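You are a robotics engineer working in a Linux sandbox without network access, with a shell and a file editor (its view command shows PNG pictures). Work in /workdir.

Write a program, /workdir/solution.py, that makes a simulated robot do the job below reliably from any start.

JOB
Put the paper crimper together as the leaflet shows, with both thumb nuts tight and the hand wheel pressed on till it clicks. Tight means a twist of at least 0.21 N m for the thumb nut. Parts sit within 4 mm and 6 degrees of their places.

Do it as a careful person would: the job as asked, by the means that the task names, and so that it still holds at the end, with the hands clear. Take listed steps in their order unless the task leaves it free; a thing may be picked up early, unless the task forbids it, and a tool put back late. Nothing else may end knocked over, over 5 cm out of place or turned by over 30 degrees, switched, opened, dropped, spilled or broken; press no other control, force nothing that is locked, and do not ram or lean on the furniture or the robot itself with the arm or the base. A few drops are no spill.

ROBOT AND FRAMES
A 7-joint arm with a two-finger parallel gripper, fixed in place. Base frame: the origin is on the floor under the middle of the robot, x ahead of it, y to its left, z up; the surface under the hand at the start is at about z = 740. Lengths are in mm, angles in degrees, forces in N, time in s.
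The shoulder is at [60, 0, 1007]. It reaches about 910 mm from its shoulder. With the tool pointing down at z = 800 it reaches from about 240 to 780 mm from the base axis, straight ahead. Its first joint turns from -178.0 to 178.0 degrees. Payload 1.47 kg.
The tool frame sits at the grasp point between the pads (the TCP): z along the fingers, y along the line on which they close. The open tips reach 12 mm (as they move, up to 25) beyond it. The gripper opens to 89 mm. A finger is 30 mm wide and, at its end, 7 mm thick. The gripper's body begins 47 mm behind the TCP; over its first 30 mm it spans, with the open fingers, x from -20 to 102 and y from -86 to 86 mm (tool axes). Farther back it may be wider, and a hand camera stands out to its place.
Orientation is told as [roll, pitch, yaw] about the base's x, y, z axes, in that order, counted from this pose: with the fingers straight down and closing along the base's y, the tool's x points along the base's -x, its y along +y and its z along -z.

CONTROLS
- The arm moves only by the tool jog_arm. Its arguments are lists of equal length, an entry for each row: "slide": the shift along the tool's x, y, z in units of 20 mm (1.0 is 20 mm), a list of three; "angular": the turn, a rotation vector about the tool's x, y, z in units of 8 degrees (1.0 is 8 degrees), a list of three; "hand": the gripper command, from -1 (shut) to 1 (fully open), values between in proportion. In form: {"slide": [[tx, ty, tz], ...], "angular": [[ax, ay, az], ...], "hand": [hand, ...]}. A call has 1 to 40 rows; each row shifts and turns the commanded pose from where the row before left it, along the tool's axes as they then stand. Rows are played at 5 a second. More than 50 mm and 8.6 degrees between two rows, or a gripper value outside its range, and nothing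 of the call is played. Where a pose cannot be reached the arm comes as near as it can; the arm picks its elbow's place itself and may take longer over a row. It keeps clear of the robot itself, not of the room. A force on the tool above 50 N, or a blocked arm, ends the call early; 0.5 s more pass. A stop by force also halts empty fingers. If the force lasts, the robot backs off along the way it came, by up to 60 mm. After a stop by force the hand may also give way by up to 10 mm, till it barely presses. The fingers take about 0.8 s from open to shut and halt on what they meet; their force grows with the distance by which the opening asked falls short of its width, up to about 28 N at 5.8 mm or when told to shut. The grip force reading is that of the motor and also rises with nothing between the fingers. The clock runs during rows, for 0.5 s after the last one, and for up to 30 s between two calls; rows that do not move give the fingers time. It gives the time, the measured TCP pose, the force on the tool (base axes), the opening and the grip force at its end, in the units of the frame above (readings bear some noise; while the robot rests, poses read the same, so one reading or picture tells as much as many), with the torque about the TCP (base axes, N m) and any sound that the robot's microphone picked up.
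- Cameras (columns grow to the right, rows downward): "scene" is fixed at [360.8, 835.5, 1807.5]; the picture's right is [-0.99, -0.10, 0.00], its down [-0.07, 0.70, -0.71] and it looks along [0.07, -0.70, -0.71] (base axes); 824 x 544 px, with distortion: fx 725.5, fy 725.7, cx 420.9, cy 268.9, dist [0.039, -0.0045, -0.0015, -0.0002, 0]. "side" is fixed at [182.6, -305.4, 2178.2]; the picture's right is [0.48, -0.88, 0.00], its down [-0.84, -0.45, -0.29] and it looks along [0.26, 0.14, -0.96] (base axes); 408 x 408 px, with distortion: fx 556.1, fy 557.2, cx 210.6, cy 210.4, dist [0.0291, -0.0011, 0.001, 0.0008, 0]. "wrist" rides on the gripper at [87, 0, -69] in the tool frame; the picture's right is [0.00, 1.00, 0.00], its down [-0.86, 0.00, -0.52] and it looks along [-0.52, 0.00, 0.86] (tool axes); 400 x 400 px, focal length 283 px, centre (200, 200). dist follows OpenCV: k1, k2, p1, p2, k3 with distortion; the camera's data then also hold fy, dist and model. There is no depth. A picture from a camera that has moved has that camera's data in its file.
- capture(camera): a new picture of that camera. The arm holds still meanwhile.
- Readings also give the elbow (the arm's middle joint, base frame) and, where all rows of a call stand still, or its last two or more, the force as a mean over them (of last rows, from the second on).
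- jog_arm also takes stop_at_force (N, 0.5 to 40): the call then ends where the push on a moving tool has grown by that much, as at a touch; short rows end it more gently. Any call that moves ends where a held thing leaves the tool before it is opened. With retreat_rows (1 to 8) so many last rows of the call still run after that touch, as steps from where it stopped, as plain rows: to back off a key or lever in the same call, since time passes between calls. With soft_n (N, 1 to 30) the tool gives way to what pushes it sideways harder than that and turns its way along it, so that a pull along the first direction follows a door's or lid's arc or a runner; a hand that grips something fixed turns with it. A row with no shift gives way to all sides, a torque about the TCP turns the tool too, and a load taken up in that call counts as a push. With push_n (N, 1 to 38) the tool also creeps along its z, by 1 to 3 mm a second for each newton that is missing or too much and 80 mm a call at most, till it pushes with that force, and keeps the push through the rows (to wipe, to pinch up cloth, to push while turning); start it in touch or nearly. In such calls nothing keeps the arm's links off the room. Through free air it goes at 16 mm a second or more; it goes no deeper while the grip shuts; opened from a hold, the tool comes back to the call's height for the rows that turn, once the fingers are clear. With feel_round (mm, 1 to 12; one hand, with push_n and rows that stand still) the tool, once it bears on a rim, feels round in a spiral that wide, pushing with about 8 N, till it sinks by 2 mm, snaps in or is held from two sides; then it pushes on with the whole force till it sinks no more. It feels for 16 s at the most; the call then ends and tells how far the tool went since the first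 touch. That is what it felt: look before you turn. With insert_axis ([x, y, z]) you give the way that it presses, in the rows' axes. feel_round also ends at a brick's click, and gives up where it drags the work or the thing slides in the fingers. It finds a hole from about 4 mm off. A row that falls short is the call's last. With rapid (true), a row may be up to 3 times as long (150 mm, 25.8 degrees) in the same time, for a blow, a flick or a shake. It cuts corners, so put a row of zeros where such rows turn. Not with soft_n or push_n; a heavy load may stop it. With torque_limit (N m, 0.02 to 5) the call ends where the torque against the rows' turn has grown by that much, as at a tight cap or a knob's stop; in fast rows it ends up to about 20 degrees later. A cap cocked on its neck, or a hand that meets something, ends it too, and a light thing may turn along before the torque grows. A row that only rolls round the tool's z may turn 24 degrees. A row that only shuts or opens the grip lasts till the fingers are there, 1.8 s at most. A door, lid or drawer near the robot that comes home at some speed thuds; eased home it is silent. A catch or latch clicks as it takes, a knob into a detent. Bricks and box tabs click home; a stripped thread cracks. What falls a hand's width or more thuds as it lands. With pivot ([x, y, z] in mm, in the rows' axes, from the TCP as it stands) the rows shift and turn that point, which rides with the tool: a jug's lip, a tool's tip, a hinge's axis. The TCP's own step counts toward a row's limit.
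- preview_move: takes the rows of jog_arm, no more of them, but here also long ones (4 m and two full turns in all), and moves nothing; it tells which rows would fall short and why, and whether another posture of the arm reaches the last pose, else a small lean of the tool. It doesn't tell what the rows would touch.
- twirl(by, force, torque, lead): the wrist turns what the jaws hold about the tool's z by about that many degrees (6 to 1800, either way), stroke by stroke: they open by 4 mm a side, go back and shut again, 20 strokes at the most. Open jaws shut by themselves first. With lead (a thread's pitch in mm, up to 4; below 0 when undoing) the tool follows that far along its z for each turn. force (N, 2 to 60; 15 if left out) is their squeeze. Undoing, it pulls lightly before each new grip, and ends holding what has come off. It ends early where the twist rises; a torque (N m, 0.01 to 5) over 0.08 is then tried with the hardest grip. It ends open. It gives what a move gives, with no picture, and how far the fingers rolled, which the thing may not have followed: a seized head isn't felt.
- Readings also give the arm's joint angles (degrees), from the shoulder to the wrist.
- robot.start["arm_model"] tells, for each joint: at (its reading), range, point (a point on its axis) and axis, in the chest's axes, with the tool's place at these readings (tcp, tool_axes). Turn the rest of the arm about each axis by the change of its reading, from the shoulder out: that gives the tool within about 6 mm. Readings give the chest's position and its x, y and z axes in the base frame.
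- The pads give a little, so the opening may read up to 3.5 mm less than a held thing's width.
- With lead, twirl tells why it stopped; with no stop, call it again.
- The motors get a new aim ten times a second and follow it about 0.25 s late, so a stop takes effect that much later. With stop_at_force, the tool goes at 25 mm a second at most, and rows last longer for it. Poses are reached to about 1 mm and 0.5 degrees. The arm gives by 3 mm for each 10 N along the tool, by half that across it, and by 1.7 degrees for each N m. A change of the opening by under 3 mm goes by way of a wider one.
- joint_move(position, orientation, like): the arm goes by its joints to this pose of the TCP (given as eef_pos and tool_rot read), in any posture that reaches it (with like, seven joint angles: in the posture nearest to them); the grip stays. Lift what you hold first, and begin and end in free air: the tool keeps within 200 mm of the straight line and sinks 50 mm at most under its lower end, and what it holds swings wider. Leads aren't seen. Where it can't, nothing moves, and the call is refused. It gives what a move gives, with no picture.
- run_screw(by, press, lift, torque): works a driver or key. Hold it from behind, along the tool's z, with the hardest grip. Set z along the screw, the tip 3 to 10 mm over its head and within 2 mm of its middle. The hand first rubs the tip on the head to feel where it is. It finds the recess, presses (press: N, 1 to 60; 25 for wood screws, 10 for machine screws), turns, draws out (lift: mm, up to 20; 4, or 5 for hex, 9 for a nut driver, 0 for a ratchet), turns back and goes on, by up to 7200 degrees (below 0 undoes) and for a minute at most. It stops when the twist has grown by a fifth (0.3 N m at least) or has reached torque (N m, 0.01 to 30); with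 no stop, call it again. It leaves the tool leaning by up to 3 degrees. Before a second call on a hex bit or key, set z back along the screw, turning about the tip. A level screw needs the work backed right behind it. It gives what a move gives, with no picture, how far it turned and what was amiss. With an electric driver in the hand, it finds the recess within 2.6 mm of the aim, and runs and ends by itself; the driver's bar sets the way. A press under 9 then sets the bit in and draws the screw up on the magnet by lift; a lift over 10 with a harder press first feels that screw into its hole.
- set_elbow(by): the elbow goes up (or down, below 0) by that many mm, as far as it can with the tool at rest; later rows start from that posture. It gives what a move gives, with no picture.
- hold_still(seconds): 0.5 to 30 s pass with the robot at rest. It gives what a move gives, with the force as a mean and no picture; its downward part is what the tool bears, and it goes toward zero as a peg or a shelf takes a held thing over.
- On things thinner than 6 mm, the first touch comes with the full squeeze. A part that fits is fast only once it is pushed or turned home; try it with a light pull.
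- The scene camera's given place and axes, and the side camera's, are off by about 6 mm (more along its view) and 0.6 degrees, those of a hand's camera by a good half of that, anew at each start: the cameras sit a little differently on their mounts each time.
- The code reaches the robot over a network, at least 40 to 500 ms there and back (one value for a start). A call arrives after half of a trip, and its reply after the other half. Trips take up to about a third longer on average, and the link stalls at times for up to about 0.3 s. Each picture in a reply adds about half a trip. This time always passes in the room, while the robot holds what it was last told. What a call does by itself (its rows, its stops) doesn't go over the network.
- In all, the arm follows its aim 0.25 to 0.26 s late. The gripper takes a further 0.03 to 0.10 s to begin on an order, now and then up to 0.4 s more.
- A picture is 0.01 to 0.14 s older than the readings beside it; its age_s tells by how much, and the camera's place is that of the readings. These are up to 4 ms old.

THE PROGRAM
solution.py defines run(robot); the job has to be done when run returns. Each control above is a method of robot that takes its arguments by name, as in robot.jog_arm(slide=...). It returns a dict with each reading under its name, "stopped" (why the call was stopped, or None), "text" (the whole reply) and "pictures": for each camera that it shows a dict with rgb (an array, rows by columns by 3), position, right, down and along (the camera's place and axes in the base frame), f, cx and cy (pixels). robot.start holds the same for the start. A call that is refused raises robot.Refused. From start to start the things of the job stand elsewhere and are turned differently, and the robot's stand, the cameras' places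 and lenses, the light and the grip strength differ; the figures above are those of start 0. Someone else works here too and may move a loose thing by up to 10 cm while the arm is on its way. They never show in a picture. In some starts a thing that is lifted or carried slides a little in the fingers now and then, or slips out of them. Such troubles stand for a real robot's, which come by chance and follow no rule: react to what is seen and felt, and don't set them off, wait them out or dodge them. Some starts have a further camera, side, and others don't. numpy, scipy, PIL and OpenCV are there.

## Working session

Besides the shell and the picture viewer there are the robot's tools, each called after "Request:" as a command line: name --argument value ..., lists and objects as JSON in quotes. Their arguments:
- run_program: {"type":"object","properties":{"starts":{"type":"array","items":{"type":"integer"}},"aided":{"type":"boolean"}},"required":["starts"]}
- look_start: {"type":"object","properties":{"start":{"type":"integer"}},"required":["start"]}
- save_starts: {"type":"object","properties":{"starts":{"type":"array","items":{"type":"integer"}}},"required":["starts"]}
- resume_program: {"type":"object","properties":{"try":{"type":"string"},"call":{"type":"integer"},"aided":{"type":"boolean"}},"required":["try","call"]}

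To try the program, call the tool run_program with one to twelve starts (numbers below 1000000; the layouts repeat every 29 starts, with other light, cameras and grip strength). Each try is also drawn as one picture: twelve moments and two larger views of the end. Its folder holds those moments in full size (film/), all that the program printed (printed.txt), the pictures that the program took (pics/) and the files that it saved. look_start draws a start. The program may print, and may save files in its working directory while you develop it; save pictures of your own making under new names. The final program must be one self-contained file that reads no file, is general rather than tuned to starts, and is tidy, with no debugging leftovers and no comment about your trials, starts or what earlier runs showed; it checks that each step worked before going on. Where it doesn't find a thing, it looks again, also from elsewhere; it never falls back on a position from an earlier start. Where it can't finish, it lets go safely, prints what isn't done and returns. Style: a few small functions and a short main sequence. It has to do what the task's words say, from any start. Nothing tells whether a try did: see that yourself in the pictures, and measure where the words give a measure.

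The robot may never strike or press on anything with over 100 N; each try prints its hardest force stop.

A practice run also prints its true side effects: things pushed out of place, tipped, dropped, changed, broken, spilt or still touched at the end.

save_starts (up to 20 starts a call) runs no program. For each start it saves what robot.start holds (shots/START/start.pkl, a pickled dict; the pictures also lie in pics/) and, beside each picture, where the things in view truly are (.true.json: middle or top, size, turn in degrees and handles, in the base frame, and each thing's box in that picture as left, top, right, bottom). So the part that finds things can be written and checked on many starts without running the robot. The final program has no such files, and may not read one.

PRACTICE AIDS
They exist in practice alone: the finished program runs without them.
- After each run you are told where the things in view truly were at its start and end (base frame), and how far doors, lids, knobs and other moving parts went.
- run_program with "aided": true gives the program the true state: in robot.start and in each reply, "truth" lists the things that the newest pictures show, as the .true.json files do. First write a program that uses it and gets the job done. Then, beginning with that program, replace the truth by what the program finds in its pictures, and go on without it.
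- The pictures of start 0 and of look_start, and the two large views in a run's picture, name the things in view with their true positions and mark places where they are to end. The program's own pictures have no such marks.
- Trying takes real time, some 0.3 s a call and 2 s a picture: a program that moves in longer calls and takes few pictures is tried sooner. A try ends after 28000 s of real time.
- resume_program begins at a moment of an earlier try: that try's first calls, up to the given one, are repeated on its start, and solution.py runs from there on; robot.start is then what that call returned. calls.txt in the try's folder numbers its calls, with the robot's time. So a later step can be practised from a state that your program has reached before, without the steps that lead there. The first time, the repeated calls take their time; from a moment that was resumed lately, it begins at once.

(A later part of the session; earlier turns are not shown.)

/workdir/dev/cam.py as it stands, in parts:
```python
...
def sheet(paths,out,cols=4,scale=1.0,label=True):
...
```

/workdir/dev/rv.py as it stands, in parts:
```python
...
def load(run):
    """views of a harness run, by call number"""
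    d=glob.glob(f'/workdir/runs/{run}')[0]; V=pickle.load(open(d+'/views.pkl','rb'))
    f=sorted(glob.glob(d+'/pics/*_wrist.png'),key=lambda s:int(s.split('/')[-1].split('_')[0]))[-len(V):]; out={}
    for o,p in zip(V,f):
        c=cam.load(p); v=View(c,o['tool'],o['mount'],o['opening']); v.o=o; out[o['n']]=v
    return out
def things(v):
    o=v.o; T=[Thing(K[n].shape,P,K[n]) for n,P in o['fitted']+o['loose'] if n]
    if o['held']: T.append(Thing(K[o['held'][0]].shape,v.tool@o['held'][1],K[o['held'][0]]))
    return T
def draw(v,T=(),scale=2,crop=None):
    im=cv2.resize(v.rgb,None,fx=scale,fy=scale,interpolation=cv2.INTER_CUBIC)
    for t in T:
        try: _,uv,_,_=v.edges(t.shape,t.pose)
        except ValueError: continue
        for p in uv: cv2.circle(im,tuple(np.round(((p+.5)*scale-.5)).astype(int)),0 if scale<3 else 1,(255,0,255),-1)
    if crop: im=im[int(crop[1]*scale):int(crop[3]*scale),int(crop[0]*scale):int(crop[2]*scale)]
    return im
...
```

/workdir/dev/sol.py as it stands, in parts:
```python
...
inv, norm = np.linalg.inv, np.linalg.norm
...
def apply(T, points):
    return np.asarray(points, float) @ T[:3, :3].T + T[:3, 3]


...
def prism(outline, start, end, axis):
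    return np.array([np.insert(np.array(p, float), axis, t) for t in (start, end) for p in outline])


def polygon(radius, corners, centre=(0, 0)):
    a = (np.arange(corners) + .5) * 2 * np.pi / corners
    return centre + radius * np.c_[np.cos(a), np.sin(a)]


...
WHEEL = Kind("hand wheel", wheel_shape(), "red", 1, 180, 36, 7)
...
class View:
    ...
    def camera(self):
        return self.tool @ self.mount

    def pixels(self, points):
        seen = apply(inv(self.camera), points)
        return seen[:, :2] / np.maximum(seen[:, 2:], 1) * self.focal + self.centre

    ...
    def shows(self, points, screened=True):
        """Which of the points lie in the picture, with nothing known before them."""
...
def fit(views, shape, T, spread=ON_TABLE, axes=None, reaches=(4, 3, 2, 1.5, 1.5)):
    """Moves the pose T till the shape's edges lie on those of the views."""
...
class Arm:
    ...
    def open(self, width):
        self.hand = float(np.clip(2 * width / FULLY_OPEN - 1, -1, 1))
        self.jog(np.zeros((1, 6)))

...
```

```bash
cd /workdir && grep -v "joint err" runs/010_start3/log.txt | cut -c1-200 | sed -n 1,200p | grep -E "stop_at|still_held|fetch|free|verify|rel|twirl|\[" | grep -v "1x\[0. 0. 0.\]" | head -90
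```

```text
   @16 note_parts block[701 -42]0.89 block[ 733 -115]0.83 roller[617  46]0.82 block[731 144]0.81 block[496  74]0.77 nut[640 -57]0.76 roller[552  36]0.69 MISSING ['bridge plate', 'hand wheel', 'thumb n
   @16 note_parts block[701 -42]0.89 block[ 733 -115]0.83 roller[617  46]0.82 block[731 144]0.81 block[496  74]0.77 nut[640 -57]0.76 roller[552  36]0.69 plate[ 467 -139]0.89 wheel[ 581 -304]0.79 nut[ 
   @16 note_parts block[701 -42]0.89 block[ 733 -115]0.83 roller[617  46]0.82 block[731 144]0.81 block[496  74]0.77 nut[640 -57]0.76 roller[552  36]0.69 plate[ 467 -139]0.89 wheel[ 581 -304]0.79 nut[ 
   @16 note_parts block[701 -42]0.89 block[ 733 -115]0.83 roller[617  46]0.82 block[731 144]0.81 block[496  74]0.77 nut[640 -57]0.76 roller[552  36]0.69 plate[ 467 -139]0.89 wheel[ 581 -304]0.79 nut[ 
   @16 explore mount [ 1.22  1.51 -2.05  0.26  0.02 -0.35] frame [ 618.  -159.5  740.     0.    -0.     0. ] wall -594 leaflets [array([ 782.9, -177.2,    0.7]), array([770.9, 391.3,   0.2])]
   @16 choose_grip bearing block [495.7  74.5 740.    0.    0.   39.5] -> (array([491.9,  71.3, 779. ,   0. ,   0. ,  39.5]), 15.0)
   @19 recheck True bearing block [496.2  74.7 740.    0.   -0.   39.3]
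#21 t41 jog_a 10x[ 0.  -0.  38.5] w32 {'stop_at_force': 5} -> [492.6, 71.6, 779.6] [0.3, 0.0, 39.2] F[0.7, 0.0, -0.3] w31.8 
#24 t44 jog_a 4x[ -0.   0. -55.] w0  -> [491.5, 71.4, 833.8] [0.3, 0.1, 39.2] F[0.3, 0.7, -0.7] w18.3 
   @24 fetch ===== bearing block
   @27 still_held True bearing block [ -4.58  -0.18  38.5    0.    -0.   180.  ] 0.62
   @30 still_held True bearing block [ -4.58  -0.2   38.5    0.    -0.   180.  ] 0.64
#32 t56 jog_a 17x[-0.   0.  67.5] w0 {'stop_at_force': 6} -> [622.7, -109.4, 796.6] [-0.1, -0.1, 179.9] F[-0.6, 0.0, -0.3] w18.3 stopped in row 17: the force on the tool changed by as much as was aske
#34 t60 jog_a 8x[ -0.3   0.1 -76.9] w27  -> [621.7, -109.0, 872.7] [-0.1, -0.1, 179.9] F[-1.2, -0.6, -0.7] w26.9 
   @35 choose_grip bearing block [700.5 -41.5 740.   -0.   -0.   11.5] -> (array([ 695.6,  -42.5,  779. ,    0. ,    0. , -168.5]), 14.4)
   @39 recheck True bearing block [700.3 -41.6 740.   -0.    0.   11.3]
#41 t67 jog_a 10x[ 0.  -0.  38.5] w32 {'stop_at_force': 5} -> [695.6, -42.8, 780.7] [0.1, 0.0, -168.7] F[-0.8, 0.0, -0.8] w31.9 
#44 t71 jog_a 4x[ -0.   0. -55.] w0  -> [695.9, -41.8, 834.0] [0.1, 0.0, -168.7] F[0.1, -0.6, -0.2] w18.4 
   @44 fetch ===== bearing block
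   @47 still_held True bearing block [ 4.46 -0.15 39.4   0.    0.   -0.  ] 0.75
   @50 still_held True bearing block [ 4.46 -0.12 39.4   0.    0.   -0.  ] 0.71
#52 t82 jog_a 17x[-0.   0.  67.5] w0 {'stop_at_force': 6} -> [613.4, -209.6, 801.1] [0.0, 0.3, -179.8] F[0.3, 0.5, 1.1] w18.4 stopped in row 17: the force on the tool changed by as much as was asked 
#54 t85 jog_a 8x[  0.5   0.  -73.3] w27  -> [615.2, -209.4, 874.1] [0.2, -0.1, -179.8] F[0.2, 0.5, -2.3] w26.9 
   @55 choose_grip drive roller [551.9  45.8 746.8  -0.   -0.   91. ] -> (array([551.9,  45.8, 777.6,  -0. ,  -0. ,  91. ]), 18.1)
   @60 recheck True drive roller [552.9  45.9 746.8  -0.   -0.   90.1]
#62 t95 jog_a 10x[ 0.   0.  38.5] w41 {'stop_at_force': 5} -> [553.1, 45.7, 778.6] [-0.1, 0.1, 90.3] F[0.4, 0.2, 0.0] w40.8 
#65 t98 jog_a 4x[ -0.  -0. -55.] w0  -> [552.8, 46.0, 832.5] [-0.1, 0.1, 90.3] F[0.1, 0.2, -1.0] w26.9 
   @65 fetch ===== drive roller
   @68 still_held True drive roller [  -0.08    0.05   30.92   -0.     -0.   -180.  ] 0.57
   @71 still_held True drive roller [  -0.08    0.05   30.92   -0.     -0.   -180.  ] 0.60
#73 t105 jog_a 5x[ 0.   0.  17.5] w0 {'stop_at_force': 6} -> [618.3, -159.0, 797.2] [0.0, 0.0, 90.0] F[0.5, -0.6, -1.0] w26.9 
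#75 t108 jog_a 7x[ -0.   -0.  -69.9] w36  -> [618.0, -159.9, 866.2] [0.0, 0.0, 90.0] F[0.2, -0.1, 0.0] w36.0 
   @76 choose_grip bearing block [ 732.8 -115.1  740.    -0.     0.    99.3] -> (array([ 732.8, -115.1,  779. ,   -0. ,    0. ,   99.3]), 16.8)
   @79 recheck True bearing block [ 732.5 -114.7  740.    -0.     0.    99.4]
#81 t115 jog_a 10x[-0.   0.  38.5] w32 {'stop_at_force': 5} -> [732.5, -114.4, 780.0] [0.0, 0.0, 99.4] F[0.6, 0.4, -0.1] w32.3 
#84 t118 jog_a 4x[  0.  -0. -55.] w0  -> [732.1, -114.5, 833.6] [0.0, 0.0, 99.4] F[-1.1, 0.0, -1.0] w18.2 
   @84 fetch ===== bearing block
   @87 still_held True bearing block [   0.48   -0.05   39.     -0.      0.   -180.  ] 0.73
   @90 still_held True bearing block [   0.47   -0.1    39.      0.      0.   -180.  ] 0.69
#92 t128 jog_a 10x[-0.   0.  39.5] w0 {'stop_at_force': 6} -> [617.5, -109.5, 825.1] [0.1, 0.0, -180.0] F[-0.7, 0.5, 2.7] w18.2 
#94 t130 jog_a 6x[  0.   -0.  -56.5] w27  -> [617.2, -109.1, 880.0] [0.1, 0.0, -180.0] F[0.5, 0.3, -0.2] w27.3 
   @95 choose_grip bearing block [731.2 143.7 740.    0.   -0.   40.3] -> (array([731.2, 143.7, 779. ,   0. ,  -0. ,  40.3]), 25.0)
   @99 recheck True bearing block [731.4 143.2 740.    0.    0.   39.2]
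#101 t141 jog_a 10x[-0.  -0.  38.5] w32 {'stop_at_force': 5} -> [731.2, 143.4, 779.6] [0.1, -0.1, 39.4] F[0.5, -0.1, 0.9] w31.9 
#104 t144 jog_a 4x[  0.   0. -55.] w0  -> [730.7, 143.1, 833.2] [0.1, 0.0, 39.4] F[-0.1, 0.7, -1.4] w18.3 
   @104 fetch ===== bearing block
   @107 still_held True bearing block [ -0.38  -0.11  38.4   -0.    -0.   180.  ] 0.72
   @110 still_held True bearing block [ -0.38  -0.13  38.4   -0.    -0.   180.  ] 0.72
#112 t155 jog_a 10x[-0.   0.  39.5] w0 {'stop_at_force': 6} -> [618.6, -209.7, 824.4] [-0.1, 0.0, -180.0] F[-1.4, 0.3, 3.2] w18.3 
#114 t157 jog_a 6x[  0.   -0.  -56.5] w27  -> [618.3, -209.8, 879.7] [-0.1, 0.0, -180.0] F[-0.9, -0.2, 0.2] w26.7 
   @115 choose_grip top roller [616.9  46.  746.8   0.    0.   89.3] -> (array([616.9,  46. , 777.6,  -0. ,  -0. , -90.7]), 30)
   @119 recheck True top roller [617.2  45.9 746.8   0.   -0.   90.2]
#121 t166 jog_a 10x[-0.   0.  38.5] w41 {'stop_at_force': 5} -> [617.1, 45.1, 778.8] [0.2, 0.0, -89.8] F[-0.6, -0.3, -0.3] w40.7 
#124 t170 jog_a 4x[  0.  -0. -55.] w0  -> [616.5, 45.2, 832.9] [0.2, 0.0, -89.8] F[-0.6, 0.2, -0.6] w26.7 
   @124 fetch ===== top roller
   @127 still_held True top roller [ 0.25 -0.1  30.82  0.    0.   -0.  ] 0.57
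   @130 still_held True top roller [ 0.32 -0.06 30.82  0.    0.   -0.  ] 0.54
#132 t180 jog_a 5x[ 0.   0.  17.5] w0 {'stop_at_force': 6} -> [618.6, -159.7, 824.7] [-0.1, 0.0, 90.1] F[-0.4, 1.4, 1.2] w26.7 
#134 t183 jog_a 6x[ -0.   -0.  -56.5] w36  -> [618.3, -159.8, 880.6] [-0.1, 0.0, 90.1] F[-0.9, -0.7, 0.9] w35.9 
   @135 choose_grip paper guide [ 468.2 -477.3  740.    -0.     0.     7.3] -> (array([ 473.1, -476.7,  764.1,    0. ,   -0. , -172.7]), 30)
   @139 recheck True paper guide [ 468.2 -477.3  740.     0.    -0.     7.2]
#141 t192 jog_a 10x[-0.   0.  38.5] w70 {'stop_at_force': 5} -> [473.2, -476.5, 765.0] [-0.2, -0.1, -172.7] F[1.2, 0.2, -0.4] w70.0 
#144 t196 jog_a 4x[  0.  -0. -55.] w0  -> [473.2, -476.9, 819.0] [-0.2, -0.1, -172.7] F[-0.3, 1.1, -1.0] w56.0 
   @144 fetch ===== paper guide
   @147 still_held True paper guide [-5.87 -0.13 23.8  -0.   -0.    0.  ] 0.82
   @150 still_held True paper guide [-5.92 -0.15 23.8  -0.   -0.    0.  ] 0.77
#152 t205 jog_a 2x[-0.   0.   7.5] w0 {'stop_at_force': 6} -> [666.7, -159.5, 808.1] [0.1, 0.0, 179.9] F[-0.2, -0.4, 1.3] w56.0 
#154 t208 jog_a 6x[  0.   -0.  -56.5] w65  -> [666.5, -159.4, 862.6] [0.0, 0.0, 179.9] F[-0.4, -0.1, 0.0] w65.1 
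   @155 choose_grip paper guide [ 645.5 -372.9  740.     0.    -0.    -1.2] -> (array([ 640.5, -372.8,  764.1,   -0. ,    0. ,  178.8]), 23.3)
   @159 recheck True paper guide [ 645.5 -377.   740.     0.    -0.    -1.7]
#161 t215 jog_a 10x[-0.   0.  38.5] w70 {'stop_at_force': 5} -> [640.6, -376.9, 765.3] [0.1, -0.1, 178.4] F[-0.2, 0.5, -0.3] w70.3 
#164 t219 jog_a 4x[  0.  -0. -55.] w0  -> [640.3, -377.1, 818.8] [0.1, -0.2, 178.4] F[0.9, -0.6, -1.6] w56.3 
   @164 fetch ===== paper guide
   @167 still_held True paper guide [ 4.61 -0.13 24.2   0.   -0.   -0.  ] 0.82
   @170 still_held True paper guide [ 4.58 -0.14 24.2   0.   -0.   -0.  ] 0.79
#172 t226 jog_a 2x[-0.   0.   7.5] w0 {'stop_at_force': 6} -> [570.6, -159.9, 808.0] [-0.1, -0.1, -179.9] F[-0.3, -0.2, 1.7] w56.3 
#174 t229 jog_a 6x[  0.   -0.  -56.5] w65  -> [570.0, -159.3, 863.9] [0.0, 0.0, -179.9] F[1.1, -0.5, 0.3] w65.3 
   @175 choose_grip bridge plate [ 467.2 -139.   740.    -0.     0.    -5.1] -> (array([ 467.2, -139. ,  769.2,    0. ,   -0. ,  174.9]), 15.7)
   @178 recheck True bridge plate [ 468.1 -139.   740.     0.     0.    -5. ]
#180 t235 jog_a 10x[ 0.   0.  38.5] w72 {'stop_at_force': 5} -> [467.9, -139.1, 770.5] [0.0, 0.0, 174.9] F[0.7, 0.1, 0.5] w72.4 
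#183 t239 jog_a 4x[ -0.  -0. -55.] w0  -> [468.0, -138.6, 824.1] [0.1, 0.0, 175.0] F[-0.1, -0.1, -1.7] w57.9 
   @183 fetch ===== bridge plate
   @186 still_held True bridge plate [-0.24 -0.16 29.9   0.   -0.   -0.  ] 0.66
   @189 still_held True bridge plate [-0.25 -0.18 29.9   0.   -0.   -0.  ] 0.66
#191 t247 jog_a 5x[ 0.   0.  18.5] w0 {'stop_at_force': 6} -> [618.2, -159.8, 844.7] [0.0, 0.0, 90.2] F[0.6, 0.5, 0.6] w57.9 
#193 t250 jog_a 6x[ -0.   -0.  -56.5] w67  -> [618.1, -159.8, 899.6] [0.0, 0.0, 90.1] F[0.2, 0.6, -0.2] w67.3 
   @194 choose_grip thumb nut [639.7 -56.6 740.   -0.    0.   11.4] -> (array([639.7, -56.6, 767.3,  -0. ,  -0. , -78.6]), 2.4)
   @198 recheck True thumb nut [639.4 -56.4 740.    0.   -0.   18.9]
#200 t260 jog_a 10x[-0.  -0.  38.5] w42 {'stop_at_force': 5} -> [639.7, -56.1, 767.8] [0.0, -0.1, -71.0] F[1.4, -0.3, 0.5] w41.3 
#203 t264 jog_a 4x[  0.   0. -55.] w0  -> [639.5, -56.8, 823.1] [0.0, -0.1, -71.0] F[0.2, -0.9, 0.2] w25.9 
```

```bash
cd /workdir && cat runs/013_start3/log.txt | cut -c1-330; ls runs/010_start3/film; python -c "
import pickle;s=pickle.load(open('shots/0/start.pkl','rb'));print(s['arm_model']['range']); print(s.keys())"
```

```text
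--- (1.8, 0) {'soft_n': 2, 'stop_at_force': 8}
#30 t52 joint err [ 0.1 -0.1  0.3] -> [624.4, -109.8, 867.8] [0.1, 0.0, 180.0] F[-0.3, -0.3, -0.3] w18.3 
#31 t53 jog_a 10x[ 0.  0. 30.] w0 {'soft_n': 2, 'stop_at_force': 8} -> [624.0, -109.5, 863.1] [0.1, -0.1, 180.0] F[-2.5, 0.5, 0.1] w18.3 stopped in row 4: the force on the tool changed by as much as was asked 
rel [ 1.46  0.16 66.6  -0.1   0.1  -0.04]
#32 t54 jog_a 2x[-0.   0.  -7.4] w0  -> [624.9, -109.1, 870.5] [0.1, 0.1, -180.0] F[-0.3, -0.1, -0.8] w18.3 
   @33 still_held True bearing block [ -4.12  -0.22  38.5    0.    -0.   180.  ] 0.63
--- (-2.2, 0) {'soft_n': 2, 'stop_at_force': 8}
#34 t55 joint err [-0.1 -0.6  0.2] -> [620.2, -110.3, 867.7] [0.1, 0.0, 180.0] F[0.2, 0.0, -1.4] w18.3 
#35 t57 jog_a 10x[ 0.  0. 30.] w0 {'soft_n': 2, 'stop_at_force': 8} -> [621.4, -110.0, 836.8] [0.1, 0.0, -180.0] F[0.2, -0.8, -1.0] w18.3 
rel [-1.14 -0.34 40.3  -0.1  -0.   -0.04]
#36 t60 jog_a 9x[  0.    0.1 -33.7] w0  -> [621.0, -109.8, 870.9] [0.1, 0.0, 180.0] F[0.8, 0.7, -0.1] w18.3 
   @37 still_held True bearing block [ -4.1   -0.22  38.5    0.    -0.   180.  ] 0.63
--- (-1.8, 0) {'stop_at_force': 12}
#38 t61 joint err [ 0.4 -0.1 -0.3] -> [621.1, -109.8, 867.2] [0.1, 0.0, 180.0] F[0.2, 0.8, -1.0] w18.3 
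#39 t63 jog_a 10x[ 0.  0. 30.] w0 {'stop_at_force': 12} -> [621.4, -109.9, 837.8] [0.1, 0.1, -180.0] F[2.9, -0.1, 0.4] w18.3 
rel [-1.14 -0.24 41.3  -0.1  -0.1  -0.04]
#40 t66 jog_a 9x[  0.1   0.1 -32.7] w0  -> [620.0, -109.8, 869.8] [0.1, 0.0, 180.0] F[-0.5, -0.4, -1.2] w18.3 
   @41 still_held True bearing block [ -4.1   -0.23  38.5    0.    -0.   180.  ] 0.64
--- (0, 1.5) {'soft_n': 2, 'stop_at_force': 8}
#42 t66 joint err [ 0.1 -0.3 -0.6] -> [622.6, -108.5, 866.9] [0.1, 0.0, -180.0] F[0.7, -0.5, -1.9] w18.3 
#43 t69 jog_a 10x[ 0.  0. 30.] w0 {'soft_n': 2, 'stop_at_force': 8} -> [622.6, -109.4, 837.3] [0.1, 0.0, -180.0] F[-0.4, -0.7, -1.9] w18.3 
rel [ 0.06  0.26 40.8  -0.1  -0.   -0.04]
#44 t72 jog_a 9x[  0.    0.1 -33.2] w0  -> [623.1, -109.0, 871.2] [0.1, 0.0, 180.0] F[0.6, 1.1, -1.1] w18.3 
   @45 still_held True bearing block [ -4.1   -0.21  38.5    0.    -0.   180.  ] 0.64
--- (0, 1.5) {'push_n': 8, 'feel_round': 3}
#46 t72 joint err [-0.   0.1 -0.3] -> [622.5, -108.1, 867.2] [0.1, 0.0, -180.0] F[0.7, 0.7, -0.8] w18.3 
#47 t83 jog_a 3x[0. 0. 0.] w0 {'push_n': 8, 'feel_round': 3} -> [621.5, -109.2, 797.0] [0.2, 0.9, 180.0] F[1.3, -0.7, 0.0] w18.3 the tool went since the first touch: [-1.4, 0.0, 0.2] stopped in row 3: it sank and bears again, or is held from two sides 
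rel [-1.04  0.46  0.5  -0.2  -0.9  -0.04]
#48 t87 jog_a 19x[  1.2   0.3 -73.5] w0  -> [622.8, -108.9, 871.8] [0.1, 1.0, 179.9] F[0.1, -0.3, -0.9] w18.3 
   @49 still_held True bearing block [ -4.12  -0.2   38.5    0.    -0.   180.  ] 0.63
--- (3.5, -1.5) {'push_n': 8, 'feel_round': 4}
#50 t88 joint err [0.2 0.1 0.4] -> [626.2, -111.1, 867.9] [-0.1, 0.3, 179.9] F[0.6, -0.8, -0.7] w18.3 
#51 t96 jog_a 3x[0. 0. 0.] w0 {'push_n': 8, 'feel_round': 4} -> [622.8, -109.8, 796.9] [0.1, -0.4, -179.7] F[-0.3, 0.6, 0.6] w18.3 the tool went since the first touch: [-4.4, 1.6, -68.7] stopped in row 3: it sank and bears again, or is held from two sides 
rel [ 0.26 -0.14  0.4  -0.1   0.4   0.26]
#52 t101 jog_a 19x[ -0.5   0.1 -73.6] w0  -> [623.7, -110.1, 871.0] [0.1, -0.4, -179.7] F[-0.4, -0.5, -0.7] w18.3 
   @53 still_held True bearing block [ -4.09  -0.17  38.5    0.    -0.   180.  ] 0.63
00_0s.png
01_31s.png
02_49s.png
03_73s.png
04_92s.png
05_116s.png
06_137s.png
07_176s.png
08_209s.png
09_261s.png
10_347s.png
11_430s.png
[[-175.0, 175.0], [-116.0, 118.0], [-175.0, 175.0], [-3.0, 181.0], [-175.0, 175.0], [-95.0, 178.0], [-175.0, 175.0]]
dict_keys(['stopped', 'text', 'time', 'eef_pos', 'tool_rot', 'force', 'wrist_torque', 'gripper_width', 'grip_force', 'joint angles', 'elbow', 'chest position', 'chest axes', 'pictures', 'arm_model'])
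```

```bash
cd /workdir/dev && cat > t7.py <<'E'
from rv import *
V=load('011_start3'); print(list(V))
def ratio(view,T):
    out=[]
    for s in (-1,1):
        toward=(apply(inv(T),view.camera[:3,3])-(s*12.7,0,18)); c=s*toward[0]/norm(toward)
        vals=[]
        for r in (2.5,10):
            p=apply(T,prism(polygon(r,16,(0,18)),s*12.7,s*12.7,0)); uv=view.pixels(p[view.shows(p)]).round().astype(int)
            vals.append(np.median(view.rgb[uv[:,1],uv[:,0],0]) if len(uv) else np.nan)
        out.append((round(c,2),np.round(vals)))
    return out
ims=[]
for n in (250,257,265):
    v=V[n]; t=[t for t in things(v) if t.kind is WHEEL][-1]; T=fit([v],t.shape,t.pose); print(n,ratio(v,T))
    uv=v.pixels([t.middle])[0].astype(int); ims.append(draw(v,[],3,[max(uv[0]-70,0),max(uv[1]-70,0),uv[0]+70,uv[1]+70]))
cam.sheet(ims,'../v/a.png',3,1,False)
E
python t7.py
```

```text
[227, 232, 240, 245, 250, 254, 257, 265]
250 [(0.47, array([ 85., 101.])), (-0.59, array([151., 149.]))]
257 [(-0.6, array([154., 144.])), (0.49, array([74., 73.]))]
265 [(-0.78, array([69., 84.])), (0.69, array([84., 78.]))]
```

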